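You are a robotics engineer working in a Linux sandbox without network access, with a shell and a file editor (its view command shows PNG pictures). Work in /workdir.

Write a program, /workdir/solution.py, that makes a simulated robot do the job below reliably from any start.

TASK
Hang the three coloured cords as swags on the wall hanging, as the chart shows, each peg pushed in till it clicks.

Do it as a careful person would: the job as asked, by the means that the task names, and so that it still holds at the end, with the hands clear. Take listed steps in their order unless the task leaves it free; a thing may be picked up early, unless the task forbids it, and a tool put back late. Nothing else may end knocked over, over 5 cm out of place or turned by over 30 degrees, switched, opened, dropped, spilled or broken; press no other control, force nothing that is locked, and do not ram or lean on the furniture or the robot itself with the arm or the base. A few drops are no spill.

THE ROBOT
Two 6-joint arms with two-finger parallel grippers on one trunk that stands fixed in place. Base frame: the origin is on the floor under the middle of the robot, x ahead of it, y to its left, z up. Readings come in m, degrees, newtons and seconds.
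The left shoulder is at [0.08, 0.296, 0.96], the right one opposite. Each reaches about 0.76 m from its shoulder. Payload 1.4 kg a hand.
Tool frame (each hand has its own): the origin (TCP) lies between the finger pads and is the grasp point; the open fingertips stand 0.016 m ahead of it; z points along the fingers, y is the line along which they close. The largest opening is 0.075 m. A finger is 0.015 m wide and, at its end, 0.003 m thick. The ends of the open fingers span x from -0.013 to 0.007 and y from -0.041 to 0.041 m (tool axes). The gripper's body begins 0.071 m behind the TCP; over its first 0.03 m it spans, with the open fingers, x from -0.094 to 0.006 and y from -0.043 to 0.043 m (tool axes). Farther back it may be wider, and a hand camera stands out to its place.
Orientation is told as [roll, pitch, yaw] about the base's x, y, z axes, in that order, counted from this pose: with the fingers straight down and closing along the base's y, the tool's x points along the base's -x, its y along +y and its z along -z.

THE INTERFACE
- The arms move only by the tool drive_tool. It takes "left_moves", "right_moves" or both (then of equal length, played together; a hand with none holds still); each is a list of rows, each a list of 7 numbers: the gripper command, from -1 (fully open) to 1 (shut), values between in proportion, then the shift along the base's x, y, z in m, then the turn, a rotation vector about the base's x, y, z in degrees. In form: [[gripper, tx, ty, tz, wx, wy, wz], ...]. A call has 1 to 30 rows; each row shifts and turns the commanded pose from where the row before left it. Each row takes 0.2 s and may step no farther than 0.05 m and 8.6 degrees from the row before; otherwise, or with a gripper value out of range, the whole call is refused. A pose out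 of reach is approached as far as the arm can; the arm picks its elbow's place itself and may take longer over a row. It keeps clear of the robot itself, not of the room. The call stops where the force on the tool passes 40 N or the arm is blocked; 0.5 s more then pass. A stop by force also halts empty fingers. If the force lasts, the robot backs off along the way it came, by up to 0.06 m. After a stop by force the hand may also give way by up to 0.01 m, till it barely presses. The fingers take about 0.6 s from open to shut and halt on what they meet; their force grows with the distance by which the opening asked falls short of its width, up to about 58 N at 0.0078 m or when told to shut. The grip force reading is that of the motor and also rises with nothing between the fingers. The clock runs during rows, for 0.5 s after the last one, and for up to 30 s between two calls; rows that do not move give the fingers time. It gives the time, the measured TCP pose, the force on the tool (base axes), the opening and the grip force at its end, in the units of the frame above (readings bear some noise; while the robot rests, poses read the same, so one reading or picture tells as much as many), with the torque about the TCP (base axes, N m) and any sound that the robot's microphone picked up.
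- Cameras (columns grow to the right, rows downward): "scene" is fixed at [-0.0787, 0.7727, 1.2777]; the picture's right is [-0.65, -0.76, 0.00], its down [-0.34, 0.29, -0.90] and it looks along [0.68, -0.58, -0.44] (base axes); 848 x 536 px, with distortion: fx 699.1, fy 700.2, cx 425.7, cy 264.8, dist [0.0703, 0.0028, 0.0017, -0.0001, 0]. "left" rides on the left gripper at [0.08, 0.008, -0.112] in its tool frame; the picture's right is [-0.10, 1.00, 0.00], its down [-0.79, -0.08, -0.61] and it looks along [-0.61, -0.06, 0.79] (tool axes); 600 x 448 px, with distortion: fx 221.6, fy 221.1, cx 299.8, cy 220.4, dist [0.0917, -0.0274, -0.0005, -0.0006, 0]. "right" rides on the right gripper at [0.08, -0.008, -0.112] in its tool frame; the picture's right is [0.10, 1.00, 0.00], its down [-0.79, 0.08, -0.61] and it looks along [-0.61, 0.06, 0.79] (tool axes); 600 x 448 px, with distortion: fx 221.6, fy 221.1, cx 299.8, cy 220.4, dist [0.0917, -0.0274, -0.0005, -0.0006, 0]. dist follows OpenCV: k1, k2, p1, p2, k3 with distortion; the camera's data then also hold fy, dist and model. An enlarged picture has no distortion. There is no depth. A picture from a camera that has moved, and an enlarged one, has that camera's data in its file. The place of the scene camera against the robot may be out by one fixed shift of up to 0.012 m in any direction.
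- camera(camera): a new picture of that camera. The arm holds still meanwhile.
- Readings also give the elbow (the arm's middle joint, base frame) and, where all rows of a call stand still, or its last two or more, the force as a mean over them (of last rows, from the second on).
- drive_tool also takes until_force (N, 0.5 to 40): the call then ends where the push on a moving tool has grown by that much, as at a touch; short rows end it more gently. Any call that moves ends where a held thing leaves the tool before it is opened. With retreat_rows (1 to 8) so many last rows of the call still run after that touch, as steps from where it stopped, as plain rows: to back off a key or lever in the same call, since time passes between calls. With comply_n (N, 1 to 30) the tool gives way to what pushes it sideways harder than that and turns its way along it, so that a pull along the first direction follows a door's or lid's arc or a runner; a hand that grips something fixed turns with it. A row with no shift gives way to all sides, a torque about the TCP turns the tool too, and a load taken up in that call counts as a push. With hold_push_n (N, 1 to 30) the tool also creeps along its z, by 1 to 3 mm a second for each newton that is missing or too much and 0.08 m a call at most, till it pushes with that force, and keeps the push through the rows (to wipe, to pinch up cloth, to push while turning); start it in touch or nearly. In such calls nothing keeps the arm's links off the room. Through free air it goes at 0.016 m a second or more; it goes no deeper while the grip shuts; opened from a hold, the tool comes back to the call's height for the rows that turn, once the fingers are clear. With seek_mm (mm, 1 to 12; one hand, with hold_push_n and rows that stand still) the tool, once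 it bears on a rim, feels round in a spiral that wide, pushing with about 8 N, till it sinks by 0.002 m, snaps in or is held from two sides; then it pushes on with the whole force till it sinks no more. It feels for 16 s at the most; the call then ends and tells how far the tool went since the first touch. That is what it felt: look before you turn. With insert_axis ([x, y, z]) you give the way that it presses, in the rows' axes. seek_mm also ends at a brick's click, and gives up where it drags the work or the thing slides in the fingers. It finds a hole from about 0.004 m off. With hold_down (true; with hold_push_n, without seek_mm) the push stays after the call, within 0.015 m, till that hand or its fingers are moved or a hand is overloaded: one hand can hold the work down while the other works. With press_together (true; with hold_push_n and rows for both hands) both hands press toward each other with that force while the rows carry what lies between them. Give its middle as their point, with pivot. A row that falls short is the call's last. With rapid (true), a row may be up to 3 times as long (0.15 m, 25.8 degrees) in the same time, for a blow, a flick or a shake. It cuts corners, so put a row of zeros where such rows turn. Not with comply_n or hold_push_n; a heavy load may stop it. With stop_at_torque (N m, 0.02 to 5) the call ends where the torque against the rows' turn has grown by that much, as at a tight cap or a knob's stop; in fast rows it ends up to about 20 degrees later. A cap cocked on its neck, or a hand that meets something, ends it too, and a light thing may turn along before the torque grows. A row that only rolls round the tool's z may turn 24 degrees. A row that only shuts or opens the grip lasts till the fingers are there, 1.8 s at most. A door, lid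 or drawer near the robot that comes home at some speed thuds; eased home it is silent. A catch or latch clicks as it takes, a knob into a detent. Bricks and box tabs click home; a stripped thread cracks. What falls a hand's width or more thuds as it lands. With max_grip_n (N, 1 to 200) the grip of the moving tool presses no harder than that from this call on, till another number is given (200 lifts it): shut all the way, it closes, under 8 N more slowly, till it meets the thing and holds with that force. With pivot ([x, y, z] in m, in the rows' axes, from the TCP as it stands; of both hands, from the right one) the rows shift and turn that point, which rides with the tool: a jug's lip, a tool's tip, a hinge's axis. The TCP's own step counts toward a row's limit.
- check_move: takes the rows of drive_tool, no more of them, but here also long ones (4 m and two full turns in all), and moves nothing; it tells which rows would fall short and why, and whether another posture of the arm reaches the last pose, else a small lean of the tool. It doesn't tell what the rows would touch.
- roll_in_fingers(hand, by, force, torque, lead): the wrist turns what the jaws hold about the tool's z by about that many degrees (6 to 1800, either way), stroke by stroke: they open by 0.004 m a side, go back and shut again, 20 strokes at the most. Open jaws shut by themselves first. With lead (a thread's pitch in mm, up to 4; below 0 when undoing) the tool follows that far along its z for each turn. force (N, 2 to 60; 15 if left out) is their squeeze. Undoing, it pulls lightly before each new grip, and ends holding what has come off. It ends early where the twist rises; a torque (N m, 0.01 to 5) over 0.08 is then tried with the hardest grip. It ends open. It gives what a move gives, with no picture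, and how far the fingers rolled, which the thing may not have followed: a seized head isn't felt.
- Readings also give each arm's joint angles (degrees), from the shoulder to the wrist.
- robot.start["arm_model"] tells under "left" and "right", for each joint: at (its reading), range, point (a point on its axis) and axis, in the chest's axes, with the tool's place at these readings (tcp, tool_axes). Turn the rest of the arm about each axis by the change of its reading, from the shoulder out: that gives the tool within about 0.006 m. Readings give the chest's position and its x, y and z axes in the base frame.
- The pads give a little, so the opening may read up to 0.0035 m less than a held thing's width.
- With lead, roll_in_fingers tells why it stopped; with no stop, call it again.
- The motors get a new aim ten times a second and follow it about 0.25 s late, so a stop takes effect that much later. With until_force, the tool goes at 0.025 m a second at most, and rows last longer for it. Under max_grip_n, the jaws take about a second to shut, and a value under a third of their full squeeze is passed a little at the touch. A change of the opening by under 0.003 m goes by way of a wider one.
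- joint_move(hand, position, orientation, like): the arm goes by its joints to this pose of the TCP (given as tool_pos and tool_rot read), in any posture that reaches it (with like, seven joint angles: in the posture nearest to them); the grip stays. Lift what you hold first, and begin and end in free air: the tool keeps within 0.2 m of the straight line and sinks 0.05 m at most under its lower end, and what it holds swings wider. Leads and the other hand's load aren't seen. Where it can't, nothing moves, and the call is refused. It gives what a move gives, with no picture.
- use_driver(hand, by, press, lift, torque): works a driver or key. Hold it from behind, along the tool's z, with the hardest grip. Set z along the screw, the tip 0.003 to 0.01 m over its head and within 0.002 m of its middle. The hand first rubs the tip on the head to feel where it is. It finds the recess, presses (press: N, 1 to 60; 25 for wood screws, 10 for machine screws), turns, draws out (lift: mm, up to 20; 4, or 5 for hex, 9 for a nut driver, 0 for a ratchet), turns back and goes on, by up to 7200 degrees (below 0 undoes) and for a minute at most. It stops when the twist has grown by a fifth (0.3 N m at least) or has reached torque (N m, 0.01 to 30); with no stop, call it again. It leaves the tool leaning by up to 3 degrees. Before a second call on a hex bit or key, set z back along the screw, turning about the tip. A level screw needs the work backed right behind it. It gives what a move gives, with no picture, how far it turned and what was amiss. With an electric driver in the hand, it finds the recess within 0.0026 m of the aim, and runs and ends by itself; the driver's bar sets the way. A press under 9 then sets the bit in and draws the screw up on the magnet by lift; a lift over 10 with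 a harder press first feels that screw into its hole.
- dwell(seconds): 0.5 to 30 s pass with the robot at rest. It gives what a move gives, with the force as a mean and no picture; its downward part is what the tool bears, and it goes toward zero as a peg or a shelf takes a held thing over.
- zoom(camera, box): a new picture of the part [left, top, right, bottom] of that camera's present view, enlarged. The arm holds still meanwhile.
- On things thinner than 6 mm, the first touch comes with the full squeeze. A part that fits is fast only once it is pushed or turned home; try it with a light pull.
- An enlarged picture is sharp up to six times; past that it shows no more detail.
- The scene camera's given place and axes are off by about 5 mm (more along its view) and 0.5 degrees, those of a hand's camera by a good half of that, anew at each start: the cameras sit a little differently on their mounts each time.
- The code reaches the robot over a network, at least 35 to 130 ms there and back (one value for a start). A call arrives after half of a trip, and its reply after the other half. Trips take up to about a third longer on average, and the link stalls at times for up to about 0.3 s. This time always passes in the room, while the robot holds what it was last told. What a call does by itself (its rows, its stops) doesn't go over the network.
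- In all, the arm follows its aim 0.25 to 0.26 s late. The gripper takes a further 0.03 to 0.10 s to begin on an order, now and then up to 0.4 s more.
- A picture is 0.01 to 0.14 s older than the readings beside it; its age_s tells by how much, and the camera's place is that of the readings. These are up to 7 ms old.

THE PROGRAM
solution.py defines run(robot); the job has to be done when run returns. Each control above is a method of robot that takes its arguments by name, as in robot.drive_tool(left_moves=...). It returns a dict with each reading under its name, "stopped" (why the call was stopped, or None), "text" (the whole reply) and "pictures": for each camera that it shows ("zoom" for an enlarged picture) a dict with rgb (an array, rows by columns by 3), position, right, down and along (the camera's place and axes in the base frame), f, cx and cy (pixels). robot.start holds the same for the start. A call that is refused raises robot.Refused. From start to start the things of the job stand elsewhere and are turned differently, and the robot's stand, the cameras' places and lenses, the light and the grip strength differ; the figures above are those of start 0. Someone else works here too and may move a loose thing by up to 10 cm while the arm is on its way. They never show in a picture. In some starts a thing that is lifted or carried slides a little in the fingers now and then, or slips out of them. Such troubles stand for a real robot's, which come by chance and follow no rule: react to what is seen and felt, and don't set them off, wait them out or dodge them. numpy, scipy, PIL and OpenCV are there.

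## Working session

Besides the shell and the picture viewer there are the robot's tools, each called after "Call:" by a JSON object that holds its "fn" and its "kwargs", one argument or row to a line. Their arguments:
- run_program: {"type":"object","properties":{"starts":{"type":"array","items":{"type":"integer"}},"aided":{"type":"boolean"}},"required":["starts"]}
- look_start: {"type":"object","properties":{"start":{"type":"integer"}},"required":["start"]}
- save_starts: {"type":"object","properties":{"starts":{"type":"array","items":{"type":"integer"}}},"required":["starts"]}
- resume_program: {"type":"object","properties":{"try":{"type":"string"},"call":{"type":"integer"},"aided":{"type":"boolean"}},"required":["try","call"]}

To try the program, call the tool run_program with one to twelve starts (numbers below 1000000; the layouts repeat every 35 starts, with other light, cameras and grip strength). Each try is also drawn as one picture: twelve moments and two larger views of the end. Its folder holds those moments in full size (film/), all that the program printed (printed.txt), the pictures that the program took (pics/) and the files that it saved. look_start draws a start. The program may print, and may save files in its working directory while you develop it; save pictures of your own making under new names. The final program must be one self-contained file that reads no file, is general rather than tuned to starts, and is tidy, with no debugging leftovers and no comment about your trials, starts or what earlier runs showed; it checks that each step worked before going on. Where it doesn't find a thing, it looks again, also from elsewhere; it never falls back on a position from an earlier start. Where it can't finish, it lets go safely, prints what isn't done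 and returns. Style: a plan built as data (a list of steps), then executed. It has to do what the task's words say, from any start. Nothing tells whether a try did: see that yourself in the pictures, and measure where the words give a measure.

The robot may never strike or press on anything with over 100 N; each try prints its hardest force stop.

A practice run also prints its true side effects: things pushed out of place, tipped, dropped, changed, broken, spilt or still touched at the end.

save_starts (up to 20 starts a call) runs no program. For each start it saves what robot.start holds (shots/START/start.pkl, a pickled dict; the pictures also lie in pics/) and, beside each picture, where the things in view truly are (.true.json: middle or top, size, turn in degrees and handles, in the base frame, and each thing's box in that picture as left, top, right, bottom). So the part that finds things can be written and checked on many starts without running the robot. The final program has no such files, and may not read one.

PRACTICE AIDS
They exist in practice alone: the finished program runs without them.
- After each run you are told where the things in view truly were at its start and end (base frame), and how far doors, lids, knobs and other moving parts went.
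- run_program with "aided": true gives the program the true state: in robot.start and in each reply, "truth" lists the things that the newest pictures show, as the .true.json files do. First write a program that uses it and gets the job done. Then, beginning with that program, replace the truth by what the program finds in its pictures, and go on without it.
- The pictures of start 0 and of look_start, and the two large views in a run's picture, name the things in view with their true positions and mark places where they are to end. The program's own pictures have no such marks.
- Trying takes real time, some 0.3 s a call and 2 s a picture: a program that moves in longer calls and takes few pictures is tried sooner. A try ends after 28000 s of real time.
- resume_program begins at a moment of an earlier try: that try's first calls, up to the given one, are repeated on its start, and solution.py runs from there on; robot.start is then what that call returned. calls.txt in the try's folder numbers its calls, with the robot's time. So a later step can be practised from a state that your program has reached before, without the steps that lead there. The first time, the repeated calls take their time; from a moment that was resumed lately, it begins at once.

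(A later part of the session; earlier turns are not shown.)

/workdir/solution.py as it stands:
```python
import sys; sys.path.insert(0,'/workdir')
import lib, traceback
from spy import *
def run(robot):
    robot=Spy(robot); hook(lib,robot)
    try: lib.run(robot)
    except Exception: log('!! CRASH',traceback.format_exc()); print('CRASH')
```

Call:
{"fn": "run_program", "kwargs": {
  "starts": [704,707,708,709,711,712,713,714,716,717,718,719]
}}

```text
start 704: the program ran to its end; ended at 380 s after 256 calls; force stops 0; side effects: none; picture: runs/029_start704/film.png
truly, at the start (base frame, m): orange swag cord middle [0.485, 0.491, 0.725]; orange cord peg middle [0.566, 0.496, 0.73], turned -117.0 degrees; orange cord peg middle [0.528, 0.421, 0.73], turned -117.0 degrees; green swag cord middle [0.603, -0.104, 0.725]; green cord peg middle [0.677, -0.071, 0.73], turned -97.0 degrees; green cord peg middle [0.668, -0.154, 0.73], turned -97.0 degrees; yellow swag cord middle [0.375, -0.267, 0.724]; yellow cord peg middle [0.434, -0.173, 0.73], turned -70.0 degrees; yellow cord peg middle [0.481, -0.301, 0.73], turned -70.0 degrees; brown kit mailer left front ear middle [0.373, -0.566, 0.721], turned to -0.0 degrees (shut 90.0, open 0.0); brown kit mailer left inner wall middle [0.455, -0.493, 0.721], turned to 0.0 degrees (shut 90.0, open 0.0); brown kit mailer left wall top middle [0.455, -0.525, 0.721], turned to 0.0 degrees (shut 90.0, open 0.0); brown kit mailer left outer wall middle [0.455, -0.557, 0.721], turned to -0.0 degrees (shut 90.0, open 0.0); bead tin middle [0.535, -0.41, 0.73], turned -90.0 degrees; brown kit mailer front wall middle [0.372, -0.68, 0.721], turned to 0.0 degrees (shut 90.0, open 0.0); brown kit mailer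 left back ear middle [0.537, -0.566, 0.721], turned to 0.0 degrees (shut 90.0, open 0.0)
truly, at the end (base frame, m): orange swag cord middle [0.394, 0.2, 0.811]; orange cord peg middle [0.457, 0.264, 0.825], turned -90.0 degrees; orange cord peg middle [0.457, 0.132, 0.825], turned -90.0 degrees; green swag cord middle [0.394, 0.02, 0.811]; green cord peg middle [0.457, 0.088, 0.825], turned -90.0 degrees; green cord peg middle [0.457, -0.044, 0.825], turned -90.0 degrees; yellow swag cord middle [0.385, 0.108, 0.811]; yellow cord peg middle [0.457, 0.22, 0.825], turned -90.0 degrees; yellow cord peg middle [0.457, 0.0, 0.825], turned -90.0 degrees; brown kit mailer left front ear middle [0.373, -0.566, 0.721], turned to -0.0 degrees (shut 90.0, open 0.0); brown kit mailer left inner wall middle [0.455, -0.493, 0.721], turned to 0.0 degrees (shut 90.0, open 0.0); brown kit mailer left wall top middle [0.455, -0.525, 0.721], turned to 0.0 degrees (shut 90.0, open 0.0); brown kit mailer left outer wall middle [0.455, -0.557, 0.721], turned to -0.0 degrees (shut 90.0, open 0.0); brown kit mailer front wall middle [0.372, -0.68, 0.721], turned to 0.0 degrees (shut 90.0, open 0.0); bead tin middle [0.535, -0.41, 0.73], turned -90.0 degrees; brown kit mailer middle [0.455, -0.68, 0.721], turned -90.0 degrees
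truly, parts that move: brown kit mailer left front ear turns from 90 (shut) to 0 (open) degrees: -0 at the start, -0 to -0 on the way, -0 at the end; brown kit mailer left inner wall turns from 90 (shut) to 0 (open) degrees: 0 at the start, 0 to 0 on the way, 0 at the end; brown kit mailer left wall top turns from 90 (shut) to 0 (open) degrees: 0 at the start, 0 to 0 on the way, 0 at the end; brown kit mailer left outer wall turns from 90 (shut) to 0 (open) degrees: -0 at the start, -0 to -0 on the way, -0 at the end; brown kit mailer front wall turns from 90 (shut) to 0 (open) degrees: 0 at the start, 0 to 0 on the way, 0 at the end; brown kit mailer left back ear turns from 90 (shut) to 0 (open) degrees: 0 at the start, 0 to 0 on the way, 0 at the end; brown kit mailer left lid wing turns from 90 (shut) to 0 (open) degrees: 0 at the start, 0 to 0 on the way, 0 at the end
All three swags hang, and every peg has clicked.

start 707: the program ran to its end; ended at 369 s after 253 calls; force stops 0; side effects: none; picture: runs/029_start707/film.png
truly, at the start (base frame, m): orange swag cord middle [0.397, 0.285, 0.725]; orange cord peg middle [0.463, 0.333, 0.73], turned -85.0 degrees; orange cord peg middle [0.47, 0.249, 0.73], turned -85.0 degrees; green swag cord middle [0.573, -0.293, 0.725]; green cord peg middle [0.632, -0.237, 0.73], turned -77.0 degrees; green cord peg middle [0.65, -0.319, 0.73], turned -77.0 degrees; yellow swag cord middle [0.343, -0.358, 0.724]; yellow cord peg middle [0.45, -0.326, 0.73], turned -111.0 degrees; yellow cord peg middle [0.402, -0.453, 0.73], turned -111.0 degrees
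truly, at the end (base frame, m): orange swag cord middle [0.395, 0.05, 0.811]; orange cord peg middle [0.457, 0.114, 0.825], turned -90.0 degrees; orange cord peg middle [0.457, -0.018, 0.825], turned -90.0 degrees; green swag cord middle [0.394, -0.13, 0.811]; green cord peg middle [0.457, -0.062, 0.825], turned -90.0 degrees; green cord peg middle [0.457, -0.194, 0.825], turned -90.0 degrees; yellow swag cord middle [0.385, -0.042, 0.811]; yellow cord peg middle [0.457, 0.07, 0.825], turned -90.0 degrees; yellow cord peg middle [0.457, -0.15, 0.825], turned -90.0 degrees; brown kit mailer left inner wall middle [0.455, -0.643, 0.721], turned to 0.0 degrees (shut 90.0, open 0.0); brown kit mailer left front ear middle [0.373, -0.716, 0.721], turned to -0.0 degrees (shut 90.0, open 0.0); brown kit mailer left wall top middle [0.455, -0.675, 0.721], turned to 0.0 degrees (shut 90.0, open 0.0); bead tin middle [0.535, -0.56, 0.73], turned -90.0 degrees; brown kit mailer left outer wall middle [0.455, -0.707, 0.721], turned to -0.0 degrees (shut 90.0, open 0.0)
truly, parts that move: brown kit mailer left inner wall turns from 90 (shut) to 0 (open) degrees: 0 at the start, 0 to 0 on the way, 0 at the end; brown kit mailer left front ear turns from 90 (shut) to 0 (open) degrees: -0 at the start, -0 to -0 on the way, -0 at the end; brown kit mailer left wall top turns from 90 (shut) to 0 (open) degrees: 0 at the start, 0 to 0 on the way, 0 at the end; brown kit mailer left outer wall turns from 90 (shut) to 0 (open) degrees: -0 at the start, -0 to -0 on the way, -0 at the end; brown kit mailer left lid wing turns from 90 (shut) to 0 (open) degrees: 0 at the start, 0 to 0 on the way, 0 at the end; brown kit mailer left back ear turns from 90 (shut) to 0 (open) degrees: 0 at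 the start, 0 to 0 on the way, 0 at the end
All three swags hang, and every peg has clicked.

start 708: the program ran to its end; ended at 379 s after 249 calls; force stops 0; side effects: none; picture: runs/029_start708/film.png
truly, at the start (base frame, m): orange swag cord middle [0.349, 0.456, 0.725]; orange cord peg middle [0.384, 0.53, 0.73], turned -56.0 degrees; orange cord peg middle [0.431, 0.46, 0.73], turned -56.0 degrees; green swag cord middle [0.51, -0.226, 0.725]; green cord peg middle [0.559, -0.16, 0.73], turned -68.0 degrees; green cord peg middle [0.591, -0.238, 0.73], turned -68.0 degrees; yellow swag cord middle [0.304, -0.046, 0.723]; yellow cord peg middle [0.404, 0.002, 0.73], turned -102.0 degrees; yellow cord peg middle [0.376, -0.131, 0.73], turned -102.0 degrees; brown kit mailer left front ear middle [0.373, -0.516, 0.721], turned to -0.0 degrees (shut 90.0, open 0.0); brown kit mailer left inner wall middle [0.455, -0.443, 0.721], turned to 0.0 degrees (shut 90.0, open 0.0); brown kit mailer left wall top middle [0.455, -0.475, 0.721], turned to 0.0 degrees (shut 90.0, open 0.0); brown kit mailer left outer wall middle [0.455, -0.507, 0.721], turned to -0.0 degrees (shut 90.0, open 0.0); brown kit mailer front wall middle [0.372, -0.63, 0.721], turned to 0.0 degrees (shut 90.0, open 0.0); bead tin middle [0.535, -0.36, 0.73], turned -90.0 degrees; brown kit mailer left back ear middle [0.537, -0.516, 0.721], turned to 0.0 degrees (shut 90.0, open 0.0)
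truly, at the end (base frame, m): orange swag cord middle [0.394, 0.25, 0.811]; orange cord peg middle [0.457, 0.314, 0.825], turned -90.0 degrees; orange cord peg middle [0.457, 0.182, 0.825], turned -90.0 degrees; green swag cord middle [0.395, 0.074, 0.811]; green cord peg middle [0.457, 0.138, 0.825], turned -90.0 degrees; green cord peg middle [0.457, 0.006, 0.825], turned -90.0 degrees; yellow swag cord middle [0.385, 0.158, 0.811]; yellow cord peg middle [0.457, 0.27, 0.825], turned -90.0 degrees; yellow cord peg middle [0.457, 0.05, 0.825], turned -90.0 degrees; brown kit mailer left front ear middle [0.373, -0.516, 0.721], turned to -0.0 degrees (shut 90.0, open 0.0); brown kit mailer front wall middle [0.372, -0.63, 0.721], turned to 0.0 degrees (shut 90.0, open 0.0); brown kit mailer left wall top middle [0.455, -0.475, 0.721], turned to 0.0 degrees (shut 90.0, open 0.0); brown kit mailer left outer wall middle [0.455, -0.507, 0.721], turned to -0.0 degrees (shut 90.0, open 0.0); brown kit mailer left inner wall middle [0.455, -0.443, 0.721], turned to 0.0 degrees (shut 90.0, open 0.0); brown kit mailer middle [0.455, -0.63, 0.721], turned -90.0 degrees; brown kit mailer left back ear middle [0.537, -0.516, 0.721], turned to 0.0 degrees (shut 90.0, open 0.0)
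truly, parts that move: brown kit mailer left front ear turns from 90 (shut) to 0 (open) degrees: -0 at the start, -0 to -0 on the way, -0 at the end; brown kit mailer left inner wall turns from 90 (shut) to 0 (open) degrees: 0 at the start, 0 to 0 on the way, 0 at the end; brown kit mailer left wall top turns from 90 (shut) to 0 (open) degrees: 0 at the start, 0 to 0 on the way, 0 at the end; brown kit mailer left outer wall turns from 90 (shut) to 0 (open) degrees: -0 at the start, -0 to -0 on the way, -0 at the end; brown kit mailer front wall turns from 90 (shut) to 0 (open) degrees: 0 at the start, 0 to 0 on the way, 0 at the end; brown kit mailer left back ear turns from 90 (shut) to 0 (open) degrees: 0 at the start, 0 to 0 on the way, 0 at the end
All three swags hang, and every peg has clicked.

start 709: the program ran to its end; ended at 400 s after 263 calls; force stops 0; side effects: none; picture: runs/029_start709/film.png
truly, at the start (base frame, m): orange swag cord middle [0.546, 0.223, 0.725]; orange cord peg middle [0.627, 0.238, 0.73], turned -110.0 degrees; orange cord peg middle [0.597, 0.159, 0.73], turned -110.0 degrees; green swag cord middle [0.551, -0.282, 0.725]; green cord peg middle [0.625, -0.246, 0.73], turned -96.0 degrees; green cord peg middle [0.616, -0.329, 0.73], turned -96.0 degrees; yellow swag cord middle [0.336, -0.426, 0.724]; yellow cord peg middle [0.37, -0.32, 0.73], turned -55.0 degrees; yellow cord peg middle [0.448, -0.432, 0.73], turned -55.0 degrees
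truly, at the end (base frame, m): orange swag cord middle [0.395, 0.05, 0.811]; orange cord peg middle [0.457, 0.114, 0.825], turned -90.0 degrees; orange cord peg middle [0.457, -0.018, 0.825], turned -90.0 degrees; green swag cord middle [0.395, -0.131, 0.811]; green cord peg middle [0.457, -0.062, 0.825], turned -90.0 degrees; green cord peg middle [0.457, -0.194, 0.825], turned -90.0 degrees; yellow swag cord middle [0.385, -0.042, 0.811]; yellow cord peg middle [0.457, 0.07, 0.825], turned -90.0 degrees; yellow cord peg middle [0.457, -0.15, 0.825], turned -90.0 degrees; brown kit mailer left inner wall middle [0.455, -0.643, 0.721], turned to 0.0 degrees (shut 90.0, open 0.0); brown kit mailer left front ear middle [0.373, -0.716, 0.721], turned to -0.0 degrees (shut 90.0, open 0.0); brown kit mailer left wall top middle [0.455, -0.675, 0.721], turned to 0.0 degrees (shut 90.0, open 0.0); bead tin middle [0.535, -0.56, 0.73], turned -90.0 degrees; brown kit mailer left outer wall middle [0.455, -0.707, 0.721], turned to -0.0 degrees (shut 90.0, open 0.0)
truly, parts that move: brown kit mailer left inner wall turns from 90 (shut) to 0 (open) degrees: 0 at the start, 0 to 0 on the way, 0 at the end; brown kit mailer left wall top turns from 90 (shut) to 0 (open) degrees: 0 at the start, 0 to 0 on the way, 0 at the end; brown kit mailer left outer wall turns from 90 (shut) to 0 (open) degrees: -0 at the start, -0 to -0 on the way, -0 at the end; brown kit mailer left front ear turns from 90 (shut) to 0 (open) degrees: -0 at the start, -0 to -0 on the way, -0 at the end; brown kit mailer left back ear turns from 90 (shut) to 0 (open) degrees: 0 at the start, 0 to 0 on the way, 0 at the end; brown kit mailer left lid wing turns from 90 (shut) to 0 (open) degrees: 0 at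 the start, 0 to 0 on the way, 0 at the end
All three swags hang, and every peg has clicked.

start 711: the program ran to its end; ended at 417 s after 279 calls; force stops 0; side effects: none; picture: runs/029_start711/film.png
truly, at the start (base frame, m): orange swag cord middle [0.409, 0.419, 0.725]; orange cord peg middle [0.467, 0.477, 0.73], turned -76.0 degrees; orange cord peg middle [0.487, 0.395, 0.73], turned -76.0 degrees; green swag cord middle [0.632, -0.148, 0.725]; green cord peg middle [0.7, -0.102, 0.73], turned -86.0 degrees; green cord peg middle [0.705, -0.185, 0.73], turned -86.0 degrees; yellow swag cord middle [0.352, -0.232, 0.723]; yellow cord peg middle [0.432, -0.155, 0.73], turned -84.0 degrees; yellow cord peg middle [0.447, -0.29, 0.73], turned -84.0 degrees; brown kit mailer left front ear middle [0.423, -0.566, 0.721], turned to -0.0 degrees (shut 90.0, open 0.0); brown kit mailer left inner wall middle [0.505, -0.493, 0.721], turned to 0.0 degrees (shut 90.0, open 0.0); brown kit mailer left wall top middle [0.505, -0.525, 0.721], turned to 0.0 degrees (shut 90.0, open 0.0); brown kit mailer left outer wall middle [0.505, -0.557, 0.721], turned to -0.0 degrees (shut 90.0, open 0.0); brown kit mailer front wall middle [0.422, -0.68, 0.721], turned to 0.0 degrees (shut 90.0, open 0.0); bead tin middle [0.585, -0.41, 0.73], turned -90.0 degrees; brown kit mailer middle [0.505, -0.68, 0.721], turned -90.0 degrees
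truly, at the end (base frame, m): orange swag cord middle [0.444, 0.2, 0.812]; orange cord peg middle [0.507, 0.264, 0.825], turned -90.0 degrees; orange cord peg middle [0.507, 0.132, 0.825], turned -90.0 degrees; green swag cord middle [0.444, 0.02, 0.811]; green cord peg middle [0.507, 0.088, 0.825], turned -90.0 degrees; green cord peg middle [0.507, -0.044, 0.825], turned -90.0 degrees; yellow swag cord middle [0.435, 0.112, 0.811]; yellow cord peg middle [0.507, 0.22, 0.825], turned -90.0 degrees; yellow cord peg middle [0.507, 0.0, 0.825], turned -91.0 degrees; brown kit mailer left front ear middle [0.423, -0.566, 0.721], turned to -0.0 degrees (shut 90.0, open 0.0); brown kit mailer left inner wall middle [0.505, -0.493, 0.721], turned to 0.0 degrees (shut 90.0, open 0.0); brown kit mailer left wall top middle [0.505, -0.525, 0.721], turned to 0.0 degrees (shut 90.0, open 0.0); brown kit mailer left outer wall middle [0.505, -0.557, 0.721], turned to -0.0 degrees (shut 90.0, open 0.0); brown kit mailer front wall middle [0.422, -0.68, 0.721], turned to 0.0 degrees (shut 90.0, open 0.0); brown kit mailer middle [0.505, -0.68, 0.721], turned -90.0 degrees
truly, parts that move: brown kit mailer left front ear turns from 90 (shut) to 0 (open) degrees: -0 at the start, -0 to -0 on the way, -0 at the end; brown kit mailer left inner wall turns from 90 (shut) to 0 (open) degrees: 0 at the start, 0 to 0 on the way, 0 at the end; brown kit mailer left wall top turns from 90 (shut) to 0 (open) degrees: 0 at the start, 0 to 0 on the way, 0 at the end; brown kit mailer left outer wall turns from 90 (shut) to 0 (open) degrees: -0 at the start, -0 to -0 on the way, -0 at the end; brown kit mailer front wall turns from 90 (shut) to 0 (open) degrees: 0 at the start, 0 to 0 on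 the way, 0 at the end; brown kit mailer left lid wing turns from 90 (shut) to 0 (open) degrees: 0 at the start, 0 to 0 on the way, 0 at the end; brown kit mailer left back ear turns from 90 (shut) to 0 (open) degrees: 0 at the start, 0 to 0 on the way, 0 at the end
All three swags hang, and every peg has clicked.

start 712: the program ran to its end; ended at 389 s after 254 calls; force stops 0; side effects: none; picture: runs/029_start712/film.png
truly, at the start (base frame, m): orange swag cord middle [0.363, 0.427, 0.725]; orange cord peg middle [0.411, 0.493, 0.73], turned -67.0 degrees; orange cord peg middle [0.444, 0.415, 0.73], turned -67.0 degrees; green swag cord middle [0.531, -0.093, 0.725]; green cord peg middle [0.601, -0.045, 0.73], turned -91.0 degrees; green cord peg middle [0.6, -0.129, 0.73], turned -91.0 degrees; yellow swag cord middle [0.336, -0.163, 0.724]; yellow cord peg middle [0.422, -0.092, 0.73], turned -88.0 degrees; yellow cord peg middle [0.426, -0.228, 0.73], turned -88.0 degrees; brown kit mailer left front ear middle [0.373, -0.516, 0.721], turned to -0.0 degrees (shut 90.0, open 0.0); brown kit mailer left inner wall middle [0.455, -0.443, 0.721], turned to 0.0 degrees (shut 90.0, open 0.0); brown kit mailer left wall top middle [0.455, -0.475, 0.721], turned to 0.0 degrees (shut 90.0, open 0.0); brown kit mailer left outer wall middle [0.455, -0.507, 0.721], turned to -0.0 degrees (shut 90.0, open 0.0); brown kit mailer front wall middle [0.372, -0.63, 0.721], turned to 0.0 degrees (shut 90.0, open 0.0); bead tin middle [0.535, -0.36, 0.73], turned -90.0 degrees; brown kit mailer left back ear middle [0.537, -0.516, 0.721], turned to 0.0 degrees (shut 90.0, open 0.0)
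truly, at the end (base frame, m): orange swag cord middle [0.394, 0.25, 0.812]; orange cord peg middle [0.457, 0.314, 0.825], turned -90.0 degrees; orange cord peg middle [0.457, 0.182, 0.825], turned -90.0 degrees; green swag cord middle [0.395, 0.066, 0.812]; green cord peg middle [0.457, 0.138, 0.825], turned -90.0 degrees; green cord peg middle [0.457, 0.006, 0.825], turned -90.0 degrees; yellow swag cord middle [0.385, 0.162, 0.812]; yellow cord peg middle [0.457, 0.27, 0.825], turned -90.0 degrees; yellow cord peg middle [0.457, 0.05, 0.825], turned -90.0 degrees; brown kit mailer left front ear middle [0.373, -0.516, 0.721], turned to -0.0 degrees (shut 90.0, open 0.0); brown kit mailer front wall middle [0.372, -0.63, 0.721], turned to 0.0 degrees (shut 90.0, open 0.0); brown kit mailer left wall top middle [0.455, -0.475, 0.721], turned to 0.0 degrees (shut 90.0, open 0.0); brown kit mailer left outer wall middle [0.455, -0.507, 0.721], turned to -0.0 degrees (shut 90.0, open 0.0); brown kit mailer left inner wall middle [0.455, -0.443, 0.721], turned to 0.0 degrees (shut 90.0, open 0.0); brown kit mailer middle [0.455, -0.63, 0.721], turned -90.0 degrees; brown kit mailer left back ear middle [0.537, -0.516, 0.721], turned to 0.0 degrees (shut 90.0, open 0.0)
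truly, parts that move: brown kit mailer left front ear turns from 90 (shut) to 0 (open) degrees: -0 at the start, -0 to -0 on the way, -0 at the end; brown kit mailer left inner wall turns from 90 (shut) to 0 (open) degrees: 0 at the start, 0 to 0 on the way, 0 at the end; brown kit mailer left wall top turns from 90 (shut) to 0 (open) degrees: 0 at the start, 0 to 0 on the way, 0 at the end; brown kit mailer left outer wall turns from 90 (shut) to 0 (open) degrees: -0 at the start, -0 to -0 on the way, -0 at the end; brown kit mailer front wall turns from 90 (shut) to 0 (open) degrees: 0 at the start, 0 to 0 on the way, 0 at the end; brown kit mailer left back ear turns from 90 (shut) to 0 (open) degrees: 0 at the start, 0 to 0 on the way, 0 at the end; brown kit mailer left lid wing turns from 90 (shut) to 0 (open) degrees: 0 at the start, 0 to 0 on the way, 0 at the end
All three swags hang, and every peg has clicked.

start 713: the program ran to its end; ended at 366 s after 251 calls; force stops 0; side effects: none; picture: runs/029_start713/film.png
truly, at the start (base frame, m): orange swag cord middle [0.473, 0.434, 0.725]; orange cord peg middle [0.55, 0.462, 0.73], turned -100.0 degrees; orange cord peg middle [0.535, 0.38, 0.73], turned -100.0 degrees; green swag cord middle [0.6, -0.163, 0.725]; green cord peg middle [0.681, -0.151, 0.73], turned -113.0 degrees; green cord peg middle [0.648, -0.229, 0.73], turned -113.0 degrees; yellow swag cord middle [0.338, -0.195, 0.724]; yellow cord peg middle [0.437, -0.145, 0.73], turned -101.0 degrees; yellow cord peg middle [0.411, -0.279, 0.73], turned -101.0 degrees; brown kit mailer left front ear middle [0.373, -0.566, 0.721], turned to -0.0 degrees (shut 90.0, open 0.0); brown kit mailer left inner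 wall middle [0.455, -0.493, 0.721], turned to 0.0 degrees (shut 90.0, open 0.0); brown kit mailer left wall top middle [0.455, -0.525, 0.721], turned to 0.0 degrees (shut 90.0, open 0.0); brown kit mailer left outer wall middle [0.455, -0.557, 0.721], turned to -0.0 degrees (shut 90.0, open 0.0); bead tin middle [0.535, -0.41, 0.73], turned -90.0 degrees; brown kit mailer front wall middle [0.372, -0.68, 0.721], turned to 0.0 degrees (shut 90.0, open 0.0); brown kit mailer left back ear middle [0.537, -0.566, 0.721], turned to 0.0 degrees (shut 90.0, open 0.0)
truly, at the end (base frame, m): orange swag cord middle [0.394, 0.2, 0.812]; orange cord peg middle [0.457, 0.264, 0.825], turned -90.0 degrees; orange cord peg middle [0.457, 0.132, 0.825], turned -90.0 degrees; green swag cord middle [0.394, 0.02, 0.812]; green cord peg middle [0.457, 0.088, 0.825], turned -90.0 degrees; green cord peg middle [0.457, -0.044, 0.825], turned -90.0 degrees; yellow swag cord middle [0.385, 0.112, 0.811]; yellow cord peg middle [0.457, 0.22, 0.825], turned -90.0 degrees; yellow cord peg middle [0.457, 0.0, 0.825], turned -91.0 degrees; brown kit mailer left front ear middle [0.373, -0.566, 0.721], turned to -0.0 degrees (shut 90.0, open 0.0); brown kit mailer left inner wall middle [0.455, -0.493, 0.721], turned to 0.0 degrees (shut 90.0, open 0.0); brown kit mailer left wall top middle [0.455, -0.525, 0.721], turned to 0.0 degrees (shut 90.0, open 0.0); brown kit mailer left outer wall middle [0.455, -0.557, 0.721], turned to -0.0 degrees (shut 90.0, open 0.0); brown kit mailer front wall middle [0.372, -0.68, 0.721], turned to 0.0 degrees (shut 90.0, open 0.0); bead tin middle [0.535, -0.41, 0.73], turned -90.0 degrees; brown kit mailer left back ear middle [0.537, -0.566, 0.721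], turned to 0.0 degrees (shut 90.0, open 0.0)
truly, parts that move: brown kit mailer left front ear turns from 90 (shut) to 0 (open) degrees: -0 at the start, -0 to -0 on the way, -0 at the end; brown kit mailer left inner wall turns from 90 (shut) to 0 (open) degrees: 0 at the start, 0 to 0 on the way, 0 at the end; brown kit mailer left wall top turns from 90 (shut) to 0 (open) degrees: 0 at the start, 0 to 0 on the way, 0 at the end; brown kit mailer left outer wall turns from 90 (shut) to 0 (open) degrees: -0 at the start, -0 to -0 on the way, -0 at the end; brown kit mailer front wall turns from 90 (shut) to 0 (open) degrees: 0 at the start, 0 to 0 on the way, 0 at the end; brown kit mailer left back ear turns from 90 (shut) to 0 (open) degrees: 0 at the start, 0 to 0 on the way, 0 at the end; brown kit mailer left lid wing turns from 90 (shut) to 0 (open) degrees: 0 at the start, 0 to 0 on the way, 0 at the end
All three swags hang, and every peg has clicked.

start 714: the program ran to its end; ended at 406 s after 269 calls; force stops 0; side effects: none; picture: runs/029_start714/film.png
truly, at the start (base frame, m): orange swag cord middle [0.408, 0.587, 0.725]; orange cord peg middle [0.487, 0.605, 0.73], turned -108.0 degrees; orange cord peg middle [0.461, 0.525, 0.73], turned -108.0 degrees; green swag cord middle [0.557, -0.09, 0.725]; green cord peg middle [0.622, -0.14, 0.73], turned -97.0 degrees; yellow swag cord middle [0.287, -0.042, 0.719]; yellow cord peg middle [0.345, 0.052, 0.73], turned -70.0 degrees; yellow cord peg middle [0.392, -0.076, 0.73], turned -70.0 degrees; brown kit mailer left front ear middle [0.373, -0.466, 0.721], turned to -0.0 degrees (shut 90.0, open 0.0); brown kit mailer left inner wall middle [0.455, -0.393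, 0.721], turned to 0.0 degrees (shut 90.0, open 0.0); brown kit mailer left wall top middle [0.455, -0.425, 0.721], turned to 0.0 degrees (shut 90.0, open 0.0); brown kit mailer left outer wall middle [0.455, -0.457, 0.721], turned to -0.0 degrees (shut 90.0, open 0.0); brown kit mailer front wall middle [0.372, -0.58, 0.721], turned to 0.0 degrees (shut 90.0, open 0.0); bead tin middle [0.535, -0.31, 0.73], turned -90.0 degrees; brown kit mailer left back ear middle [0.537, -0.466, 0.721], turned to 0.0 degrees (shut 90.0, open 0.0); brown kit mailer middle [0.455, -0.58, 0.721], turned -90.0 degrees
truly, at the end (base frame, m): orange swag cord middle [0.395, 0.296, 0.811]; orange cord peg middle [0.457, 0.364, 0.825], turned -90.0 degrees; orange cord peg middle [0.457, 0.232, 0.825], turned -90.0 degrees; green swag cord middle [0.394, 0.121, 0.811]; green cord peg middle [0.457, 0.188, 0.825], turned -89.0 degrees; green cord peg middle [0.457, 0.056, 0.825], turned -90.0 degrees; yellow swag cord middle [0.385, 0.212, 0.811]; yellow cord peg middle [0.457, 0.32, 0.825], turned -90.0 degrees; yellow cord peg middle [0.457, 0.1, 0.825], turned -90.0 degrees; brown kit mailer left front ear middle [0.373, -0.466, 0.721], turned to -0.0 degrees (shut 90.0, open 0.0); brown kit mailer front wall middle [0.372, -0.58, 0.721], turned to 0.0 degrees (shut 90.0, open 0.0); brown kit mailer left outer wall middle [0.455, -0.457, 0.721], turned to -0.0 degrees (shut 90.0, open 0.0); brown kit mailer left wall top middle [0.455, -0.425, 0.721], turned to 0.0 degrees (shut 90.0, open 0.0); brown kit mailer left inner wall middle [0.455, -0.393, 0.721], turned to 0.0 degrees (shut 90.0, open 0.0); brown kit mailer middle [0.455, -0.58, 0.721], turned -90.0 degrees; brown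 kit mailer right front ear middle [0.373, -0.694, 0.721], turned to -0.0 degrees (shut 90.0, open 0.0)
truly, parts that move: brown kit mailer left front ear turns from 90 (shut) to 0 (open) degrees: -0 at the start, -0 to -0 on the way, -0 at the end; brown kit mailer left inner wall turns from 90 (shut) to 0 (open) degrees: 0 at the start, 0 to 0 on the way, 0 at the end; brown kit mailer left wall top turns from 90 (shut) to 0 (open) degrees: 0 at the start, 0 to 0 on the way, 0 at the end; brown kit mailer left outer wall turns from 90 (shut) to 0 (open) degrees: -0 at the start, -0 to -0 on the way, -0 at the end; brown kit mailer front wall turns from 90 (shut) to 0 (open) degrees: 0 at the start, 0 to 0 on the way, 0 at the end; brown kit mailer left back ear turns from 90 (shut) to 0 (open) degrees: 0 at the start, 0 to 0 on the way, 0 at the end; brown kit mailer right front ear turns from 90 (shut) to 0 (open) degrees: -0 at the start, -0 to -0 on the way, -0 at the end; brown kit mailer left lid wing turns from 90 (shut) to 0 (open) degrees: 0 at the start, 0 to 0 on the way, 0 at the end
All three swags hang, and every peg has clicked.

start 716: the program ran to its end; ended at 392 s after 268 calls; force stops 0; side effects: none; picture: runs/029_start716/film.png
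truly, at the start (base frame, m): orange swag cord middle [0.331, 0.499, 0.725]; orange cord peg middle [0.381, 0.563, 0.73], turned -69.0 degrees; orange cord peg middle [0.411, 0.485, 0.73], turned -69.0 degrees; green swag cord middle [0.528, -0.1, 0.725]; green cord peg middle [0.606, -0.089, 0.73], turned -111.0 degrees; green cord peg middle [0.576, -0.167, 0.73], turned -111.0 degrees; yellow swag cord middle [0.374, -0.118, 0.724]; yellow cord peg middle [0.483, -0.099, 0.73], turned -118.0 degrees; yellow cord peg middle [0.42, -0.219, 0.73], turned -118.0 degrees; brown kit mailer left front ear middle [0.373, -0.466, 0.721], turned to -0.0 degrees (shut 90.0, open 0.0); brown kit mailer left inner wall middle [0.455, -0.393, 0.721], turned to 0.0 degrees (shut 90.0, open 0.0); brown kit mailer left wall top middle [0.455, -0.425, 0.721], turned to 0.0 degrees (shut 90.0, open 0.0); brown kit mailer left outer wall middle [0.455, -0.457, 0.721], turned to -0.0 degrees (shut 90.0, open 0.0); brown kit mailer front wall middle [0.372, -0.58, 0.721], turned to 0.0 degrees (shut 90.0, open 0.0); brown kit mailer middle [0.455, -0.58, 0.721], turned -90.0 degrees; bead tin middle [0.535, -0.31, 0.73], turned -90.0 degrees
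truly, at the end (base frame, m): orange swag cord middle [0.394, 0.3, 0.811]; orange cord peg middle [0.457, 0.364, 0.825], turned -90.0 degrees; orange cord peg middle [0.457, 0.232, 0.825], turned -90.0 degrees; green swag cord middle [0.395, 0.123, 0.811]; green cord peg middle [0.457, 0.188, 0.825], turned -90.0 degrees; green cord peg middle [0.457, 0.056, 0.825], turned -90.0 degrees; yellow swag cord middle [0.385, 0.212, 0.811]; yellow cord peg middle [0.457, 0.32, 0.825], turned -90.0 degrees; yellow cord peg middle [0.457, 0.1, 0.825], turned -90.0 degrees; brown kit mailer left front ear middle [0.373, -0.466, 0.721], turned to -0.0 degrees (shut 90.0, open 0.0); brown kit mailer front wall middle [0.372, -0.58, 0.721], turned to 0.0 degrees (shut 90.0, open 0.0); brown kit mailer left outer wall middle [0.455, -0.457, 0.721], turned to -0.0 degrees (shut 90.0, open 0.0); brown kit mailer left wall top middle [0.455, -0.425, 0.721], turned to 0.0 degrees (shut 90.0, open 0.0); brown kit mailer middle [0.455, -0.58, 0.721], turned -90.0 degrees; brown kit mailer left inner wall middle [0.455, -0.393, 0.721], turned to 0.0 degrees (shut 90.0, open 0.0); brown kit mailer right front ear middle [0.373, -0.694, 0.721], turned to -0.0 degrees (shut 90.0, open 0.0)
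truly, parts that move: brown kit mailer left front ear turns from 90 (shut) to 0 (open) degrees: -0 at the start, -0 to -0 on the way, -0 at the end; brown kit mailer left inner wall turns from 90 (shut) to 0 (open) degrees: 0 at the start, 0 to 0 on the way, 0 at the end; brown kit mailer left wall top turns from 90 (shut) to 0 (open) degrees: 0 at the start, 0 to 0 on the way, 0 at the end; brown kit mailer left outer wall turns from 90 (shut) to 0 (open) degrees: -0 at the start, -0 to -0 on the way, -0 at the end; brown kit mailer front wall turns from 90 (shut) to 0 (open) degrees: 0 at the start, 0 to 0 on the way, 0 at the end; brown kit mailer right front ear turns from 90 (shut) to 0 (open) degrees: -0 at the start, -0 to -0 on the way, -0 at the end; brown kit mailer left back ear turns from 90 (shut) to 0 (open) degrees: 0 at the start, 0 to 0 on the way, 0 at the end; brown kit mailer left lid wing turns from 90 (shut) to 0 (open) degrees: 0 at the start, 0 to 0 on the way, 0 at the end
All three swags hang, and every peg has clicked.

start 717: the program ran to its end; ended at 385 s after 260 calls; force stops 0; side effects: none; picture: runs/029_start717/film.png
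truly, at the start (base frame, m): orange swag cord middle [0.395, 0.245, 0.725]; orange cord peg middle [0.44, 0.314, 0.73], turned -64.0 degrees; orange cord peg middle [0.477, 0.238, 0.73], turned -64.0 degrees; green swag cord middle [0.539, -0.293, 0.725]; green cord peg middle [0.604, -0.241, 0.73], turned -83.0 degrees; green cord peg middle [0.614, -0.325, 0.73], turned -83.0 degrees; yellow swag cord middle [0.402, -0.383, 0.724]; yellow cord peg middle [0.489, -0.313, 0.73], turned -89.0 degrees; yellow cord peg middle [0.492, -0.449, 0.73], turned -89.0 degrees; brown kit mailer left front ear middle [0.373, -0.716, 0.721], turned to -0.0 degrees (shut 90.0, open 0.0); brown kit mailer left inner wall middle [0.455, -0.643, 0.721], turned to 0.0 degrees (shut 90.0, open 0.0); brown kit mailer left wall top middle [0.455, -0.675, 0.721], turned to 0.0 degrees (shut 90.0, open 0.0); bead tin middle [0.535, -0.56, 0.73], turned -90.0 degrees; brown kit mailer left outer wall middle [0.455, -0.707, 0.721], turned to -0.0 degrees (shut 90.0, open 0.0)
truly, at the end (base frame, m): orange swag cord middle [0.395, 0.05, 0.811]; orange cord peg middle [0.457, 0.114, 0.825], turned -90.0 degrees; orange cord peg middle [0.457, -0.018, 0.825], turned -90.0 degrees; green swag cord middle [0.394, -0.131, 0.812]; green cord peg middle [0.457, -0.062, 0.825], turned -90.0 degrees; green cord peg middle [0.457, -0.194, 0.825], turned -90.0 degrees; yellow swag cord middle [0.385, -0.042, 0.811]; yellow cord peg middle [0.457, 0.07, 0.825], turned -90.0 degrees; yellow cord peg middle [0.457, -0.15, 0.825], turned -90.0 degrees; brown kit mailer left inner wall middle [0.455, -0.643, 0.721], turned to 0.0 degrees (shut 90.0, open 0.0); bead tin middle [0.535, -0.56, 0.73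], turned -90.0 degrees; brown kit mailer left front ear middle [0.373, -0.716, 0.721], turned to -0.0 degrees (shut 90.0, open 0.0); brown kit mailer left wall top middle [0.455, -0.675, 0.721], turned to 0.0 degrees (shut 90.0, open 0.0); brown kit mailer left outer wall middle [0.455, -0.707, 0.721], turned to -0.0 degrees (shut 90.0, open 0.0)
truly, parts that move: brown kit mailer left front ear turns from 90 (shut) to 0 (open) degrees: -0 at the start, -0 to -0 on the way, -0 at the end; brown kit mailer left inner wall turns from 90 (shut) to 0 (open) degrees: 0 at the start, 0 to 0 on the way, 0 at the end; brown kit mailer left wall top turns from 90 (shut) to 0 (open) degrees: 0 at the start, 0 to 0 on the way, 0 at the end; brown kit mailer left outer wall turns from 90 (shut) to 0 (open) degrees: -0 at the start, -0 to -0 on the way, -0 at the end; brown kit mailer left back ear turns from 90 (shut) to 0 (open) degrees: 0 at the start, 0 to 0 on the way, 0 at the end; brown kit mailer left lid wing turns from 90 (shut) to 0 (open) degrees: 0 at the start, 0 to 0 on the way, 0 at the end
All three swags hang, and every peg has clicked.

start 718: the program ran to its end; ended at 370 s after 251 calls; force stops 0; side effects: none; picture: runs/029_start718/film.png
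truly, at the start (base frame, m): orange swag cord middle [0.386, 0.464, 0.725]; orange cord peg middle [0.42, 0.538, 0.73], turned -56.0 degrees; orange cord peg middle [0.468, 0.468, 0.73], turned -56.0 degrees; green swag cord middle [0.592, -0.112, 0.725]; green cord peg middle [0.667, -0.08, 0.73], turned -98.0 degrees; green cord peg middle [0.655, -0.163, 0.73], turned -98.0 degrees; yellow swag cord middle [0.326, -0.213, 0.724]; yellow cord peg middle [0.384, -0.119, 0.73], turned -69.0 degrees; yellow cord peg middle [0.432, -0.246, 0.73], turned -69.0 degrees; brown kit mailer left front ear middle [0.373, -0.516, 0.721], turned to -0.0 degrees (shut 90.0, open 0.0); brown kit mailer left inner wall middle [0.455, -0.443, 0.721], turned to 0.0 degrees (shut 90.0, open 0.0); brown kit mailer left wall top middle [0.455, -0.475, 0.721], turned to 0.0 degrees (shut 90.0, open 0.0); brown kit mailer left outer wall middle [0.455, -0.507, 0.721], turned to -0.0 degrees (shut 90.0, open 0.0); brown kit mailer front wall middle [0.372, -0.63, 0.721], turned to 0.0 degrees (shut 90.0, open 0.0); bead tin middle [0.535, -0.36, 0.73], turned -90.0 degrees; brown kit mailer left back ear middle [0.537, -0.516, 0.721], turned to 0.0 degrees (shut 90.0, open 0.0)
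truly, at the end (base frame, m): orange swag cord middle [0.394, 0.25, 0.811]; orange cord peg middle [0.457, 0.314, 0.825], turned -90.0 degrees; orange cord peg middle [0.457, 0.182, 0.825], turned -90.0 degrees; green swag cord middle [0.394, 0.07, 0.811]; green cord peg middle [0.457, 0.138, 0.825], turned -90.0 degrees; green cord peg middle [0.457, 0.006, 0.825], turned -90.0 degrees; yellow swag cord middle [0.385, 0.162, 0.811]; yellow cord peg middle [0.457, 0.27, 0.825], turned -90.0 degrees; yellow cord peg middle [0.457, 0.05, 0.825], turned -90.0 degrees; brown kit mailer left front ear middle [0.373, -0.516, 0.721], turned to -0.0 degrees (shut 90.0, open 0.0); brown kit mailer left wall top middle [0.455, -0.475, 0.721], turned to 0.0 degrees (shut 90.0, open 0.0); brown kit mailer left outer wall middle [0.455, -0.507, 0.721], turned to -0.0 degrees (shut 90.0, open 0.0); brown kit mailer left inner wall middle [0.455, -0.443, 0.721], turned to 0.0 degrees (shut 90.0, open 0.0); brown kit mailer front wall middle [0.372, -0.63, 0.721], turned to 0.0 degrees (shut 90.0, open 0.0); brown kit mailer middle [0.455, -0.63, 0.721], turned -90.0 degrees; brown kit mailer left back ear middle [0.537, -0.516, 0.721], turned to 0.0 degrees (shut 90.0, open 0.0)
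truly, parts that move: brown kit mailer left front ear turns from 90 (shut) to 0 (open) degrees: -0 at the start, -0 to -0 on the way, -0 at the end; brown kit mailer left inner wall turns from 90 (shut) to 0 (open) degrees: 0 at the start, 0 to 0 on the way, 0 at the end; brown kit mailer left wall top turns from 90 (shut) to 0 (open) degrees: 0 at the start, 0 to 0 on the way, 0 at the end; brown kit mailer left outer wall turns from 90 (shut) to 0 (open) degrees: -0 at the start, -0 to -0 on the way, -0 at the end; brown kit mailer front wall turns from 90 (shut) to 0 (open) degrees: 0 at the start, 0 to 0 on the way, 0 at the end; brown kit mailer left back ear turns from 90 (shut) to 0 (open) degrees: 0 at the start, 0 to 0 on the way, 0 at the end; brown kit mailer left lid wing turns from 90 (shut) to 0 (open) degrees: 0 at the start, 0 to 0 on the way, 0 at the end
All three swags hang, and every peg has clicked.

start 719: the program ran to its end; ended at 398 s after 263 calls; force stops 0; side effects: none; picture: runs/029_start719/film.png
truly, at the start (base frame, m): orange swag cord middle [0.343, 0.448, 0.725]; orange cord peg middle [0.405, 0.501, 0.73], turned -81.0 degrees; orange cord peg middle [0.419, 0.418, 0.73], turned -81.0 degrees; green swag cord middle [0.539, -0.102, 0.725]; green cord peg middle [0.619, -0.105, 0.73], turned -122.0 degrees; green cord peg middle [0.575, -0.176, 0.73], turned -122.0 degrees; yellow swag cord middle [0.416, -0.172, 0.724]; yellow cord peg middle [0.496, -0.095, 0.73], turned -84.0 degrees; yellow cord peg middle [0.511, -0.231, 0.73], turned -84.0 degrees; brown kit mailer left front ear middle [0.373, -0.466, 0.721], turned to -0.0 degrees (shut 90.0, open 0.0); brown kit mailer left wall top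 middle [0.455, -0.425, 0.721], turned to 0.0 degrees (shut 90.0, open 0.0); brown kit mailer left inner wall middle [0.455, -0.393, 0.721], turned to 0.0 degrees (shut 90.0, open 0.0); brown kit mailer left outer wall middle [0.455, -0.457, 0.721], turned to -0.0 degrees (shut 90.0, open 0.0); brown kit mailer front wall middle [0.372, -0.58, 0.721], turned to 0.0 degrees (shut 90.0, open 0.0); brown kit mailer middle [0.455, -0.58, 0.721], turned -90.0 degrees; brown kit mailer left back ear middle [0.537, -0.466, 0.721], turned to 0.0 degrees (shut 90.0, open 0.0)
truly, at the end (base frame, m): orange swag cord middle [0.394, 0.296, 0.811]; orange cord peg middle [0.457, 0.364, 0.825], turned -90.0 degrees; orange cord peg middle [0.457, 0.232, 0.825], turned -90.0 degrees; green swag cord middle [0.395, 0.122, 0.811]; green cord peg middle [0.457, 0.188, 0.825], turned -90.0 degrees; green cord peg middle [0.457, 0.056, 0.825], turned -90.0 degrees; yellow swag cord middle [0.385, 0.212, 0.811]; yellow cord peg middle [0.457, 0.32, 0.825], turned -90.0 degrees; yellow cord peg middle [0.457, 0.1, 0.825], turned -90.0 degrees; brown kit mailer left front ear middle [0.373, -0.466, 0.721], turned to -0.0 degrees (shut 90.0, open 0.0); brown kit mailer front wall middle [0.372, -0.58, 0.721], turned to 0.0 degrees (shut 90.0, open 0.0); brown kit mailer left outer wall middle [0.455, -0.457, 0.721], turned to -0.0 degrees (shut 90.0, open 0.0); brown kit mailer left wall top middle [0.455, -0.425, 0.721], turned to 0.0 degrees (shut 90.0, open 0.0); brown kit mailer middle [0.455, -0.58, 0.721], turned -90.0 degrees; brown kit mailer left inner wall middle [0.455, -0.393, 0.721], turned to 0.0 degrees (shut 90.0, open 0.0); brown kit mailer right front ear middle [0.373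, -0.694, 0.721], turned to -0.0 degrees (shut 90.0, open 0.0)
truly, parts that move: brown kit mailer left front ear turns from 90 (shut) to 0 (open) degrees: -0 at the start, -0 to -0 on the way, -0 at the end; brown kit mailer left wall top turns from 90 (shut) to 0 (open) degrees: 0 at the start, 0 to 0 on the way, 0 at the end; brown kit mailer left inner wall turns from 90 (shut) to 0 (open) degrees: 0 at the start, 0 to 0 on the way, 0 at the end; brown kit mailer left outer wall turns from 90 (shut) to 0 (open) degrees: -0 at the start, -0 to -0 on the way, -0 at the end; brown kit mailer front wall turns from 90 (shut) to 0 (open) degrees: 0 at the start, 0 to 0 on the way, 0 at the end; brown kit mailer left back ear turns from 90 (shut) to 0 (open) degrees: 0 at the start, 0 to 0 on the way, 0 at the end; brown kit mailer right front ear turns from 90 (shut) to 0 (open) degrees: -0 at the start, -0 to -0 on the way, -0 at the end; brown kit mailer left lid wing turns from 90 (shut) to 0 (open) degrees: 0 at the start, 0 to 0 on the way, 0 at the end
All three swags hang, and every peg has clicked.
```

```bash
cd /workdir && cp safe_028.py solution.py; for d in runs/029_*; do echo $d pushes $(grep -c ' push ' $d/log.txt) noclick $(grep ' push ' $d/log.txt | grep -vc '\*') shifts $(grep -c ' shift ' $d/log.txt) holesNone $(grep -c 'hole None' $d/log.txt) other $(grep '!!' $d/log.txt | grep -v "heard: snap'\]" | grep -vc PRINT); done; grep -h '!!' runs/029_*/log.txt | grep -v "heard: snap'\]" | grep -v PRINT | cut -c1-200; cat t9.py; cat stub_resume.py
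```

```text
runs/029_start704 pushes 6 noclick 0 shifts 0 holesNone 0 other 1
runs/029_start707 pushes 6 noclick 0 shifts 0 holesNone 0 other 0
runs/029_start708 pushes 6 noclick 0 shifts 0 holesNone 0 other 0
runs/029_start709 pushes 6 noclick 0 shifts 0 holesNone 0 other 0
runs/029_start711 pushes 6 noclick 0 shifts 0 holesNone 0 other 0
runs/029_start712 pushes 6 noclick 0 shifts 0 holesNone 0 other 0
runs/029_start713 pushes 6 noclick 0 shifts 0 holesNone 0 other 0
runs/029_start714 pushes 6 noclick 0 shifts 0 holesNone 0 other 0
runs/029_start716 pushes 6 noclick 0 shifts 0 holesNone 0 other 1
runs/029_start717 pushes 6 noclick 0 shifts 0 holesNone 0 other 0
runs/029_start718 pushes 6 noclick 0 shifts 0 holesNone 0 other 0
runs/029_start719 pushes 6 noclick 0 shifts 0 holesNone 0 other 0
   !! 53 drive_tool ['heard: snap', 'stopped in row 9 (left hand): the arm was blocked; the commanded pose is now the measured one']
   !! 221 drive_tool ['heard: snap', 'stopped in row 9 (left hand): the arm was blocked; the commanded pose is now the measured one']
from dev import *; from lib import *; import sys
class R: pass
r=R(); r.start=start(10); j=Job(r); b=j.bench; a=b.arms['left']; a.calibrated=True
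b.stand=Pose.level([.317,.395,.825],45*DEG)
if __name__=='__main__':
  for arm in b.arms.values():
    for g in WORKING_GRIPS: print(arm.side,round(g.pitch/DEG),[round(j.best_lean(arm,hold_of(g),n)[0],1) for n in (1,2,4,5,7,8)])
  g=WORKING_GRIPS[-1]
  for y in np.arange(.28,-.07,-.03):
    row=f'{y:5.2f} '
    for x in (-.11,-.09,-.07,-.055):
        ok=[w for w in range(-100,101,10) if np.isfinite(j.effort(a,grip_on(b.stand@Pose.level([x,y,TABLE+PEG.RADIUS],w*DEG),g)))]
        row+=f'| {x}: '+(f'{ok[0]}..{ok[-1]}({len(ok)})' if ok else '').ljust(14)
    print(row)
import sys; sys.path.insert(0,'/workdir')
import lib, traceback
from spy import *
STATE,STEPS='@STATE@',@STEPS@
def run(robot):
    robot=Spy(robot); hook(lib,robot)
    class U(pickle.Unpickler):
        def persistent_load(self,i): return robot
    try:
        bench,name=U(open('/workdir/runs/'+STATE,'rb')).load()
        B=lib.Bench; lib.Bench=lambda r:bench; job=lib.Job(robot); lib.Bench=B
        plan=lib.build_plan(job); i=[s.name for s in plan].index(name)
        for s in plan[i:i+STEPS]: print(s.name,lib.carry_out(job,s))
    except Exception: log('!! CRASH',traceback.format_exc()); print('CRASH')
```

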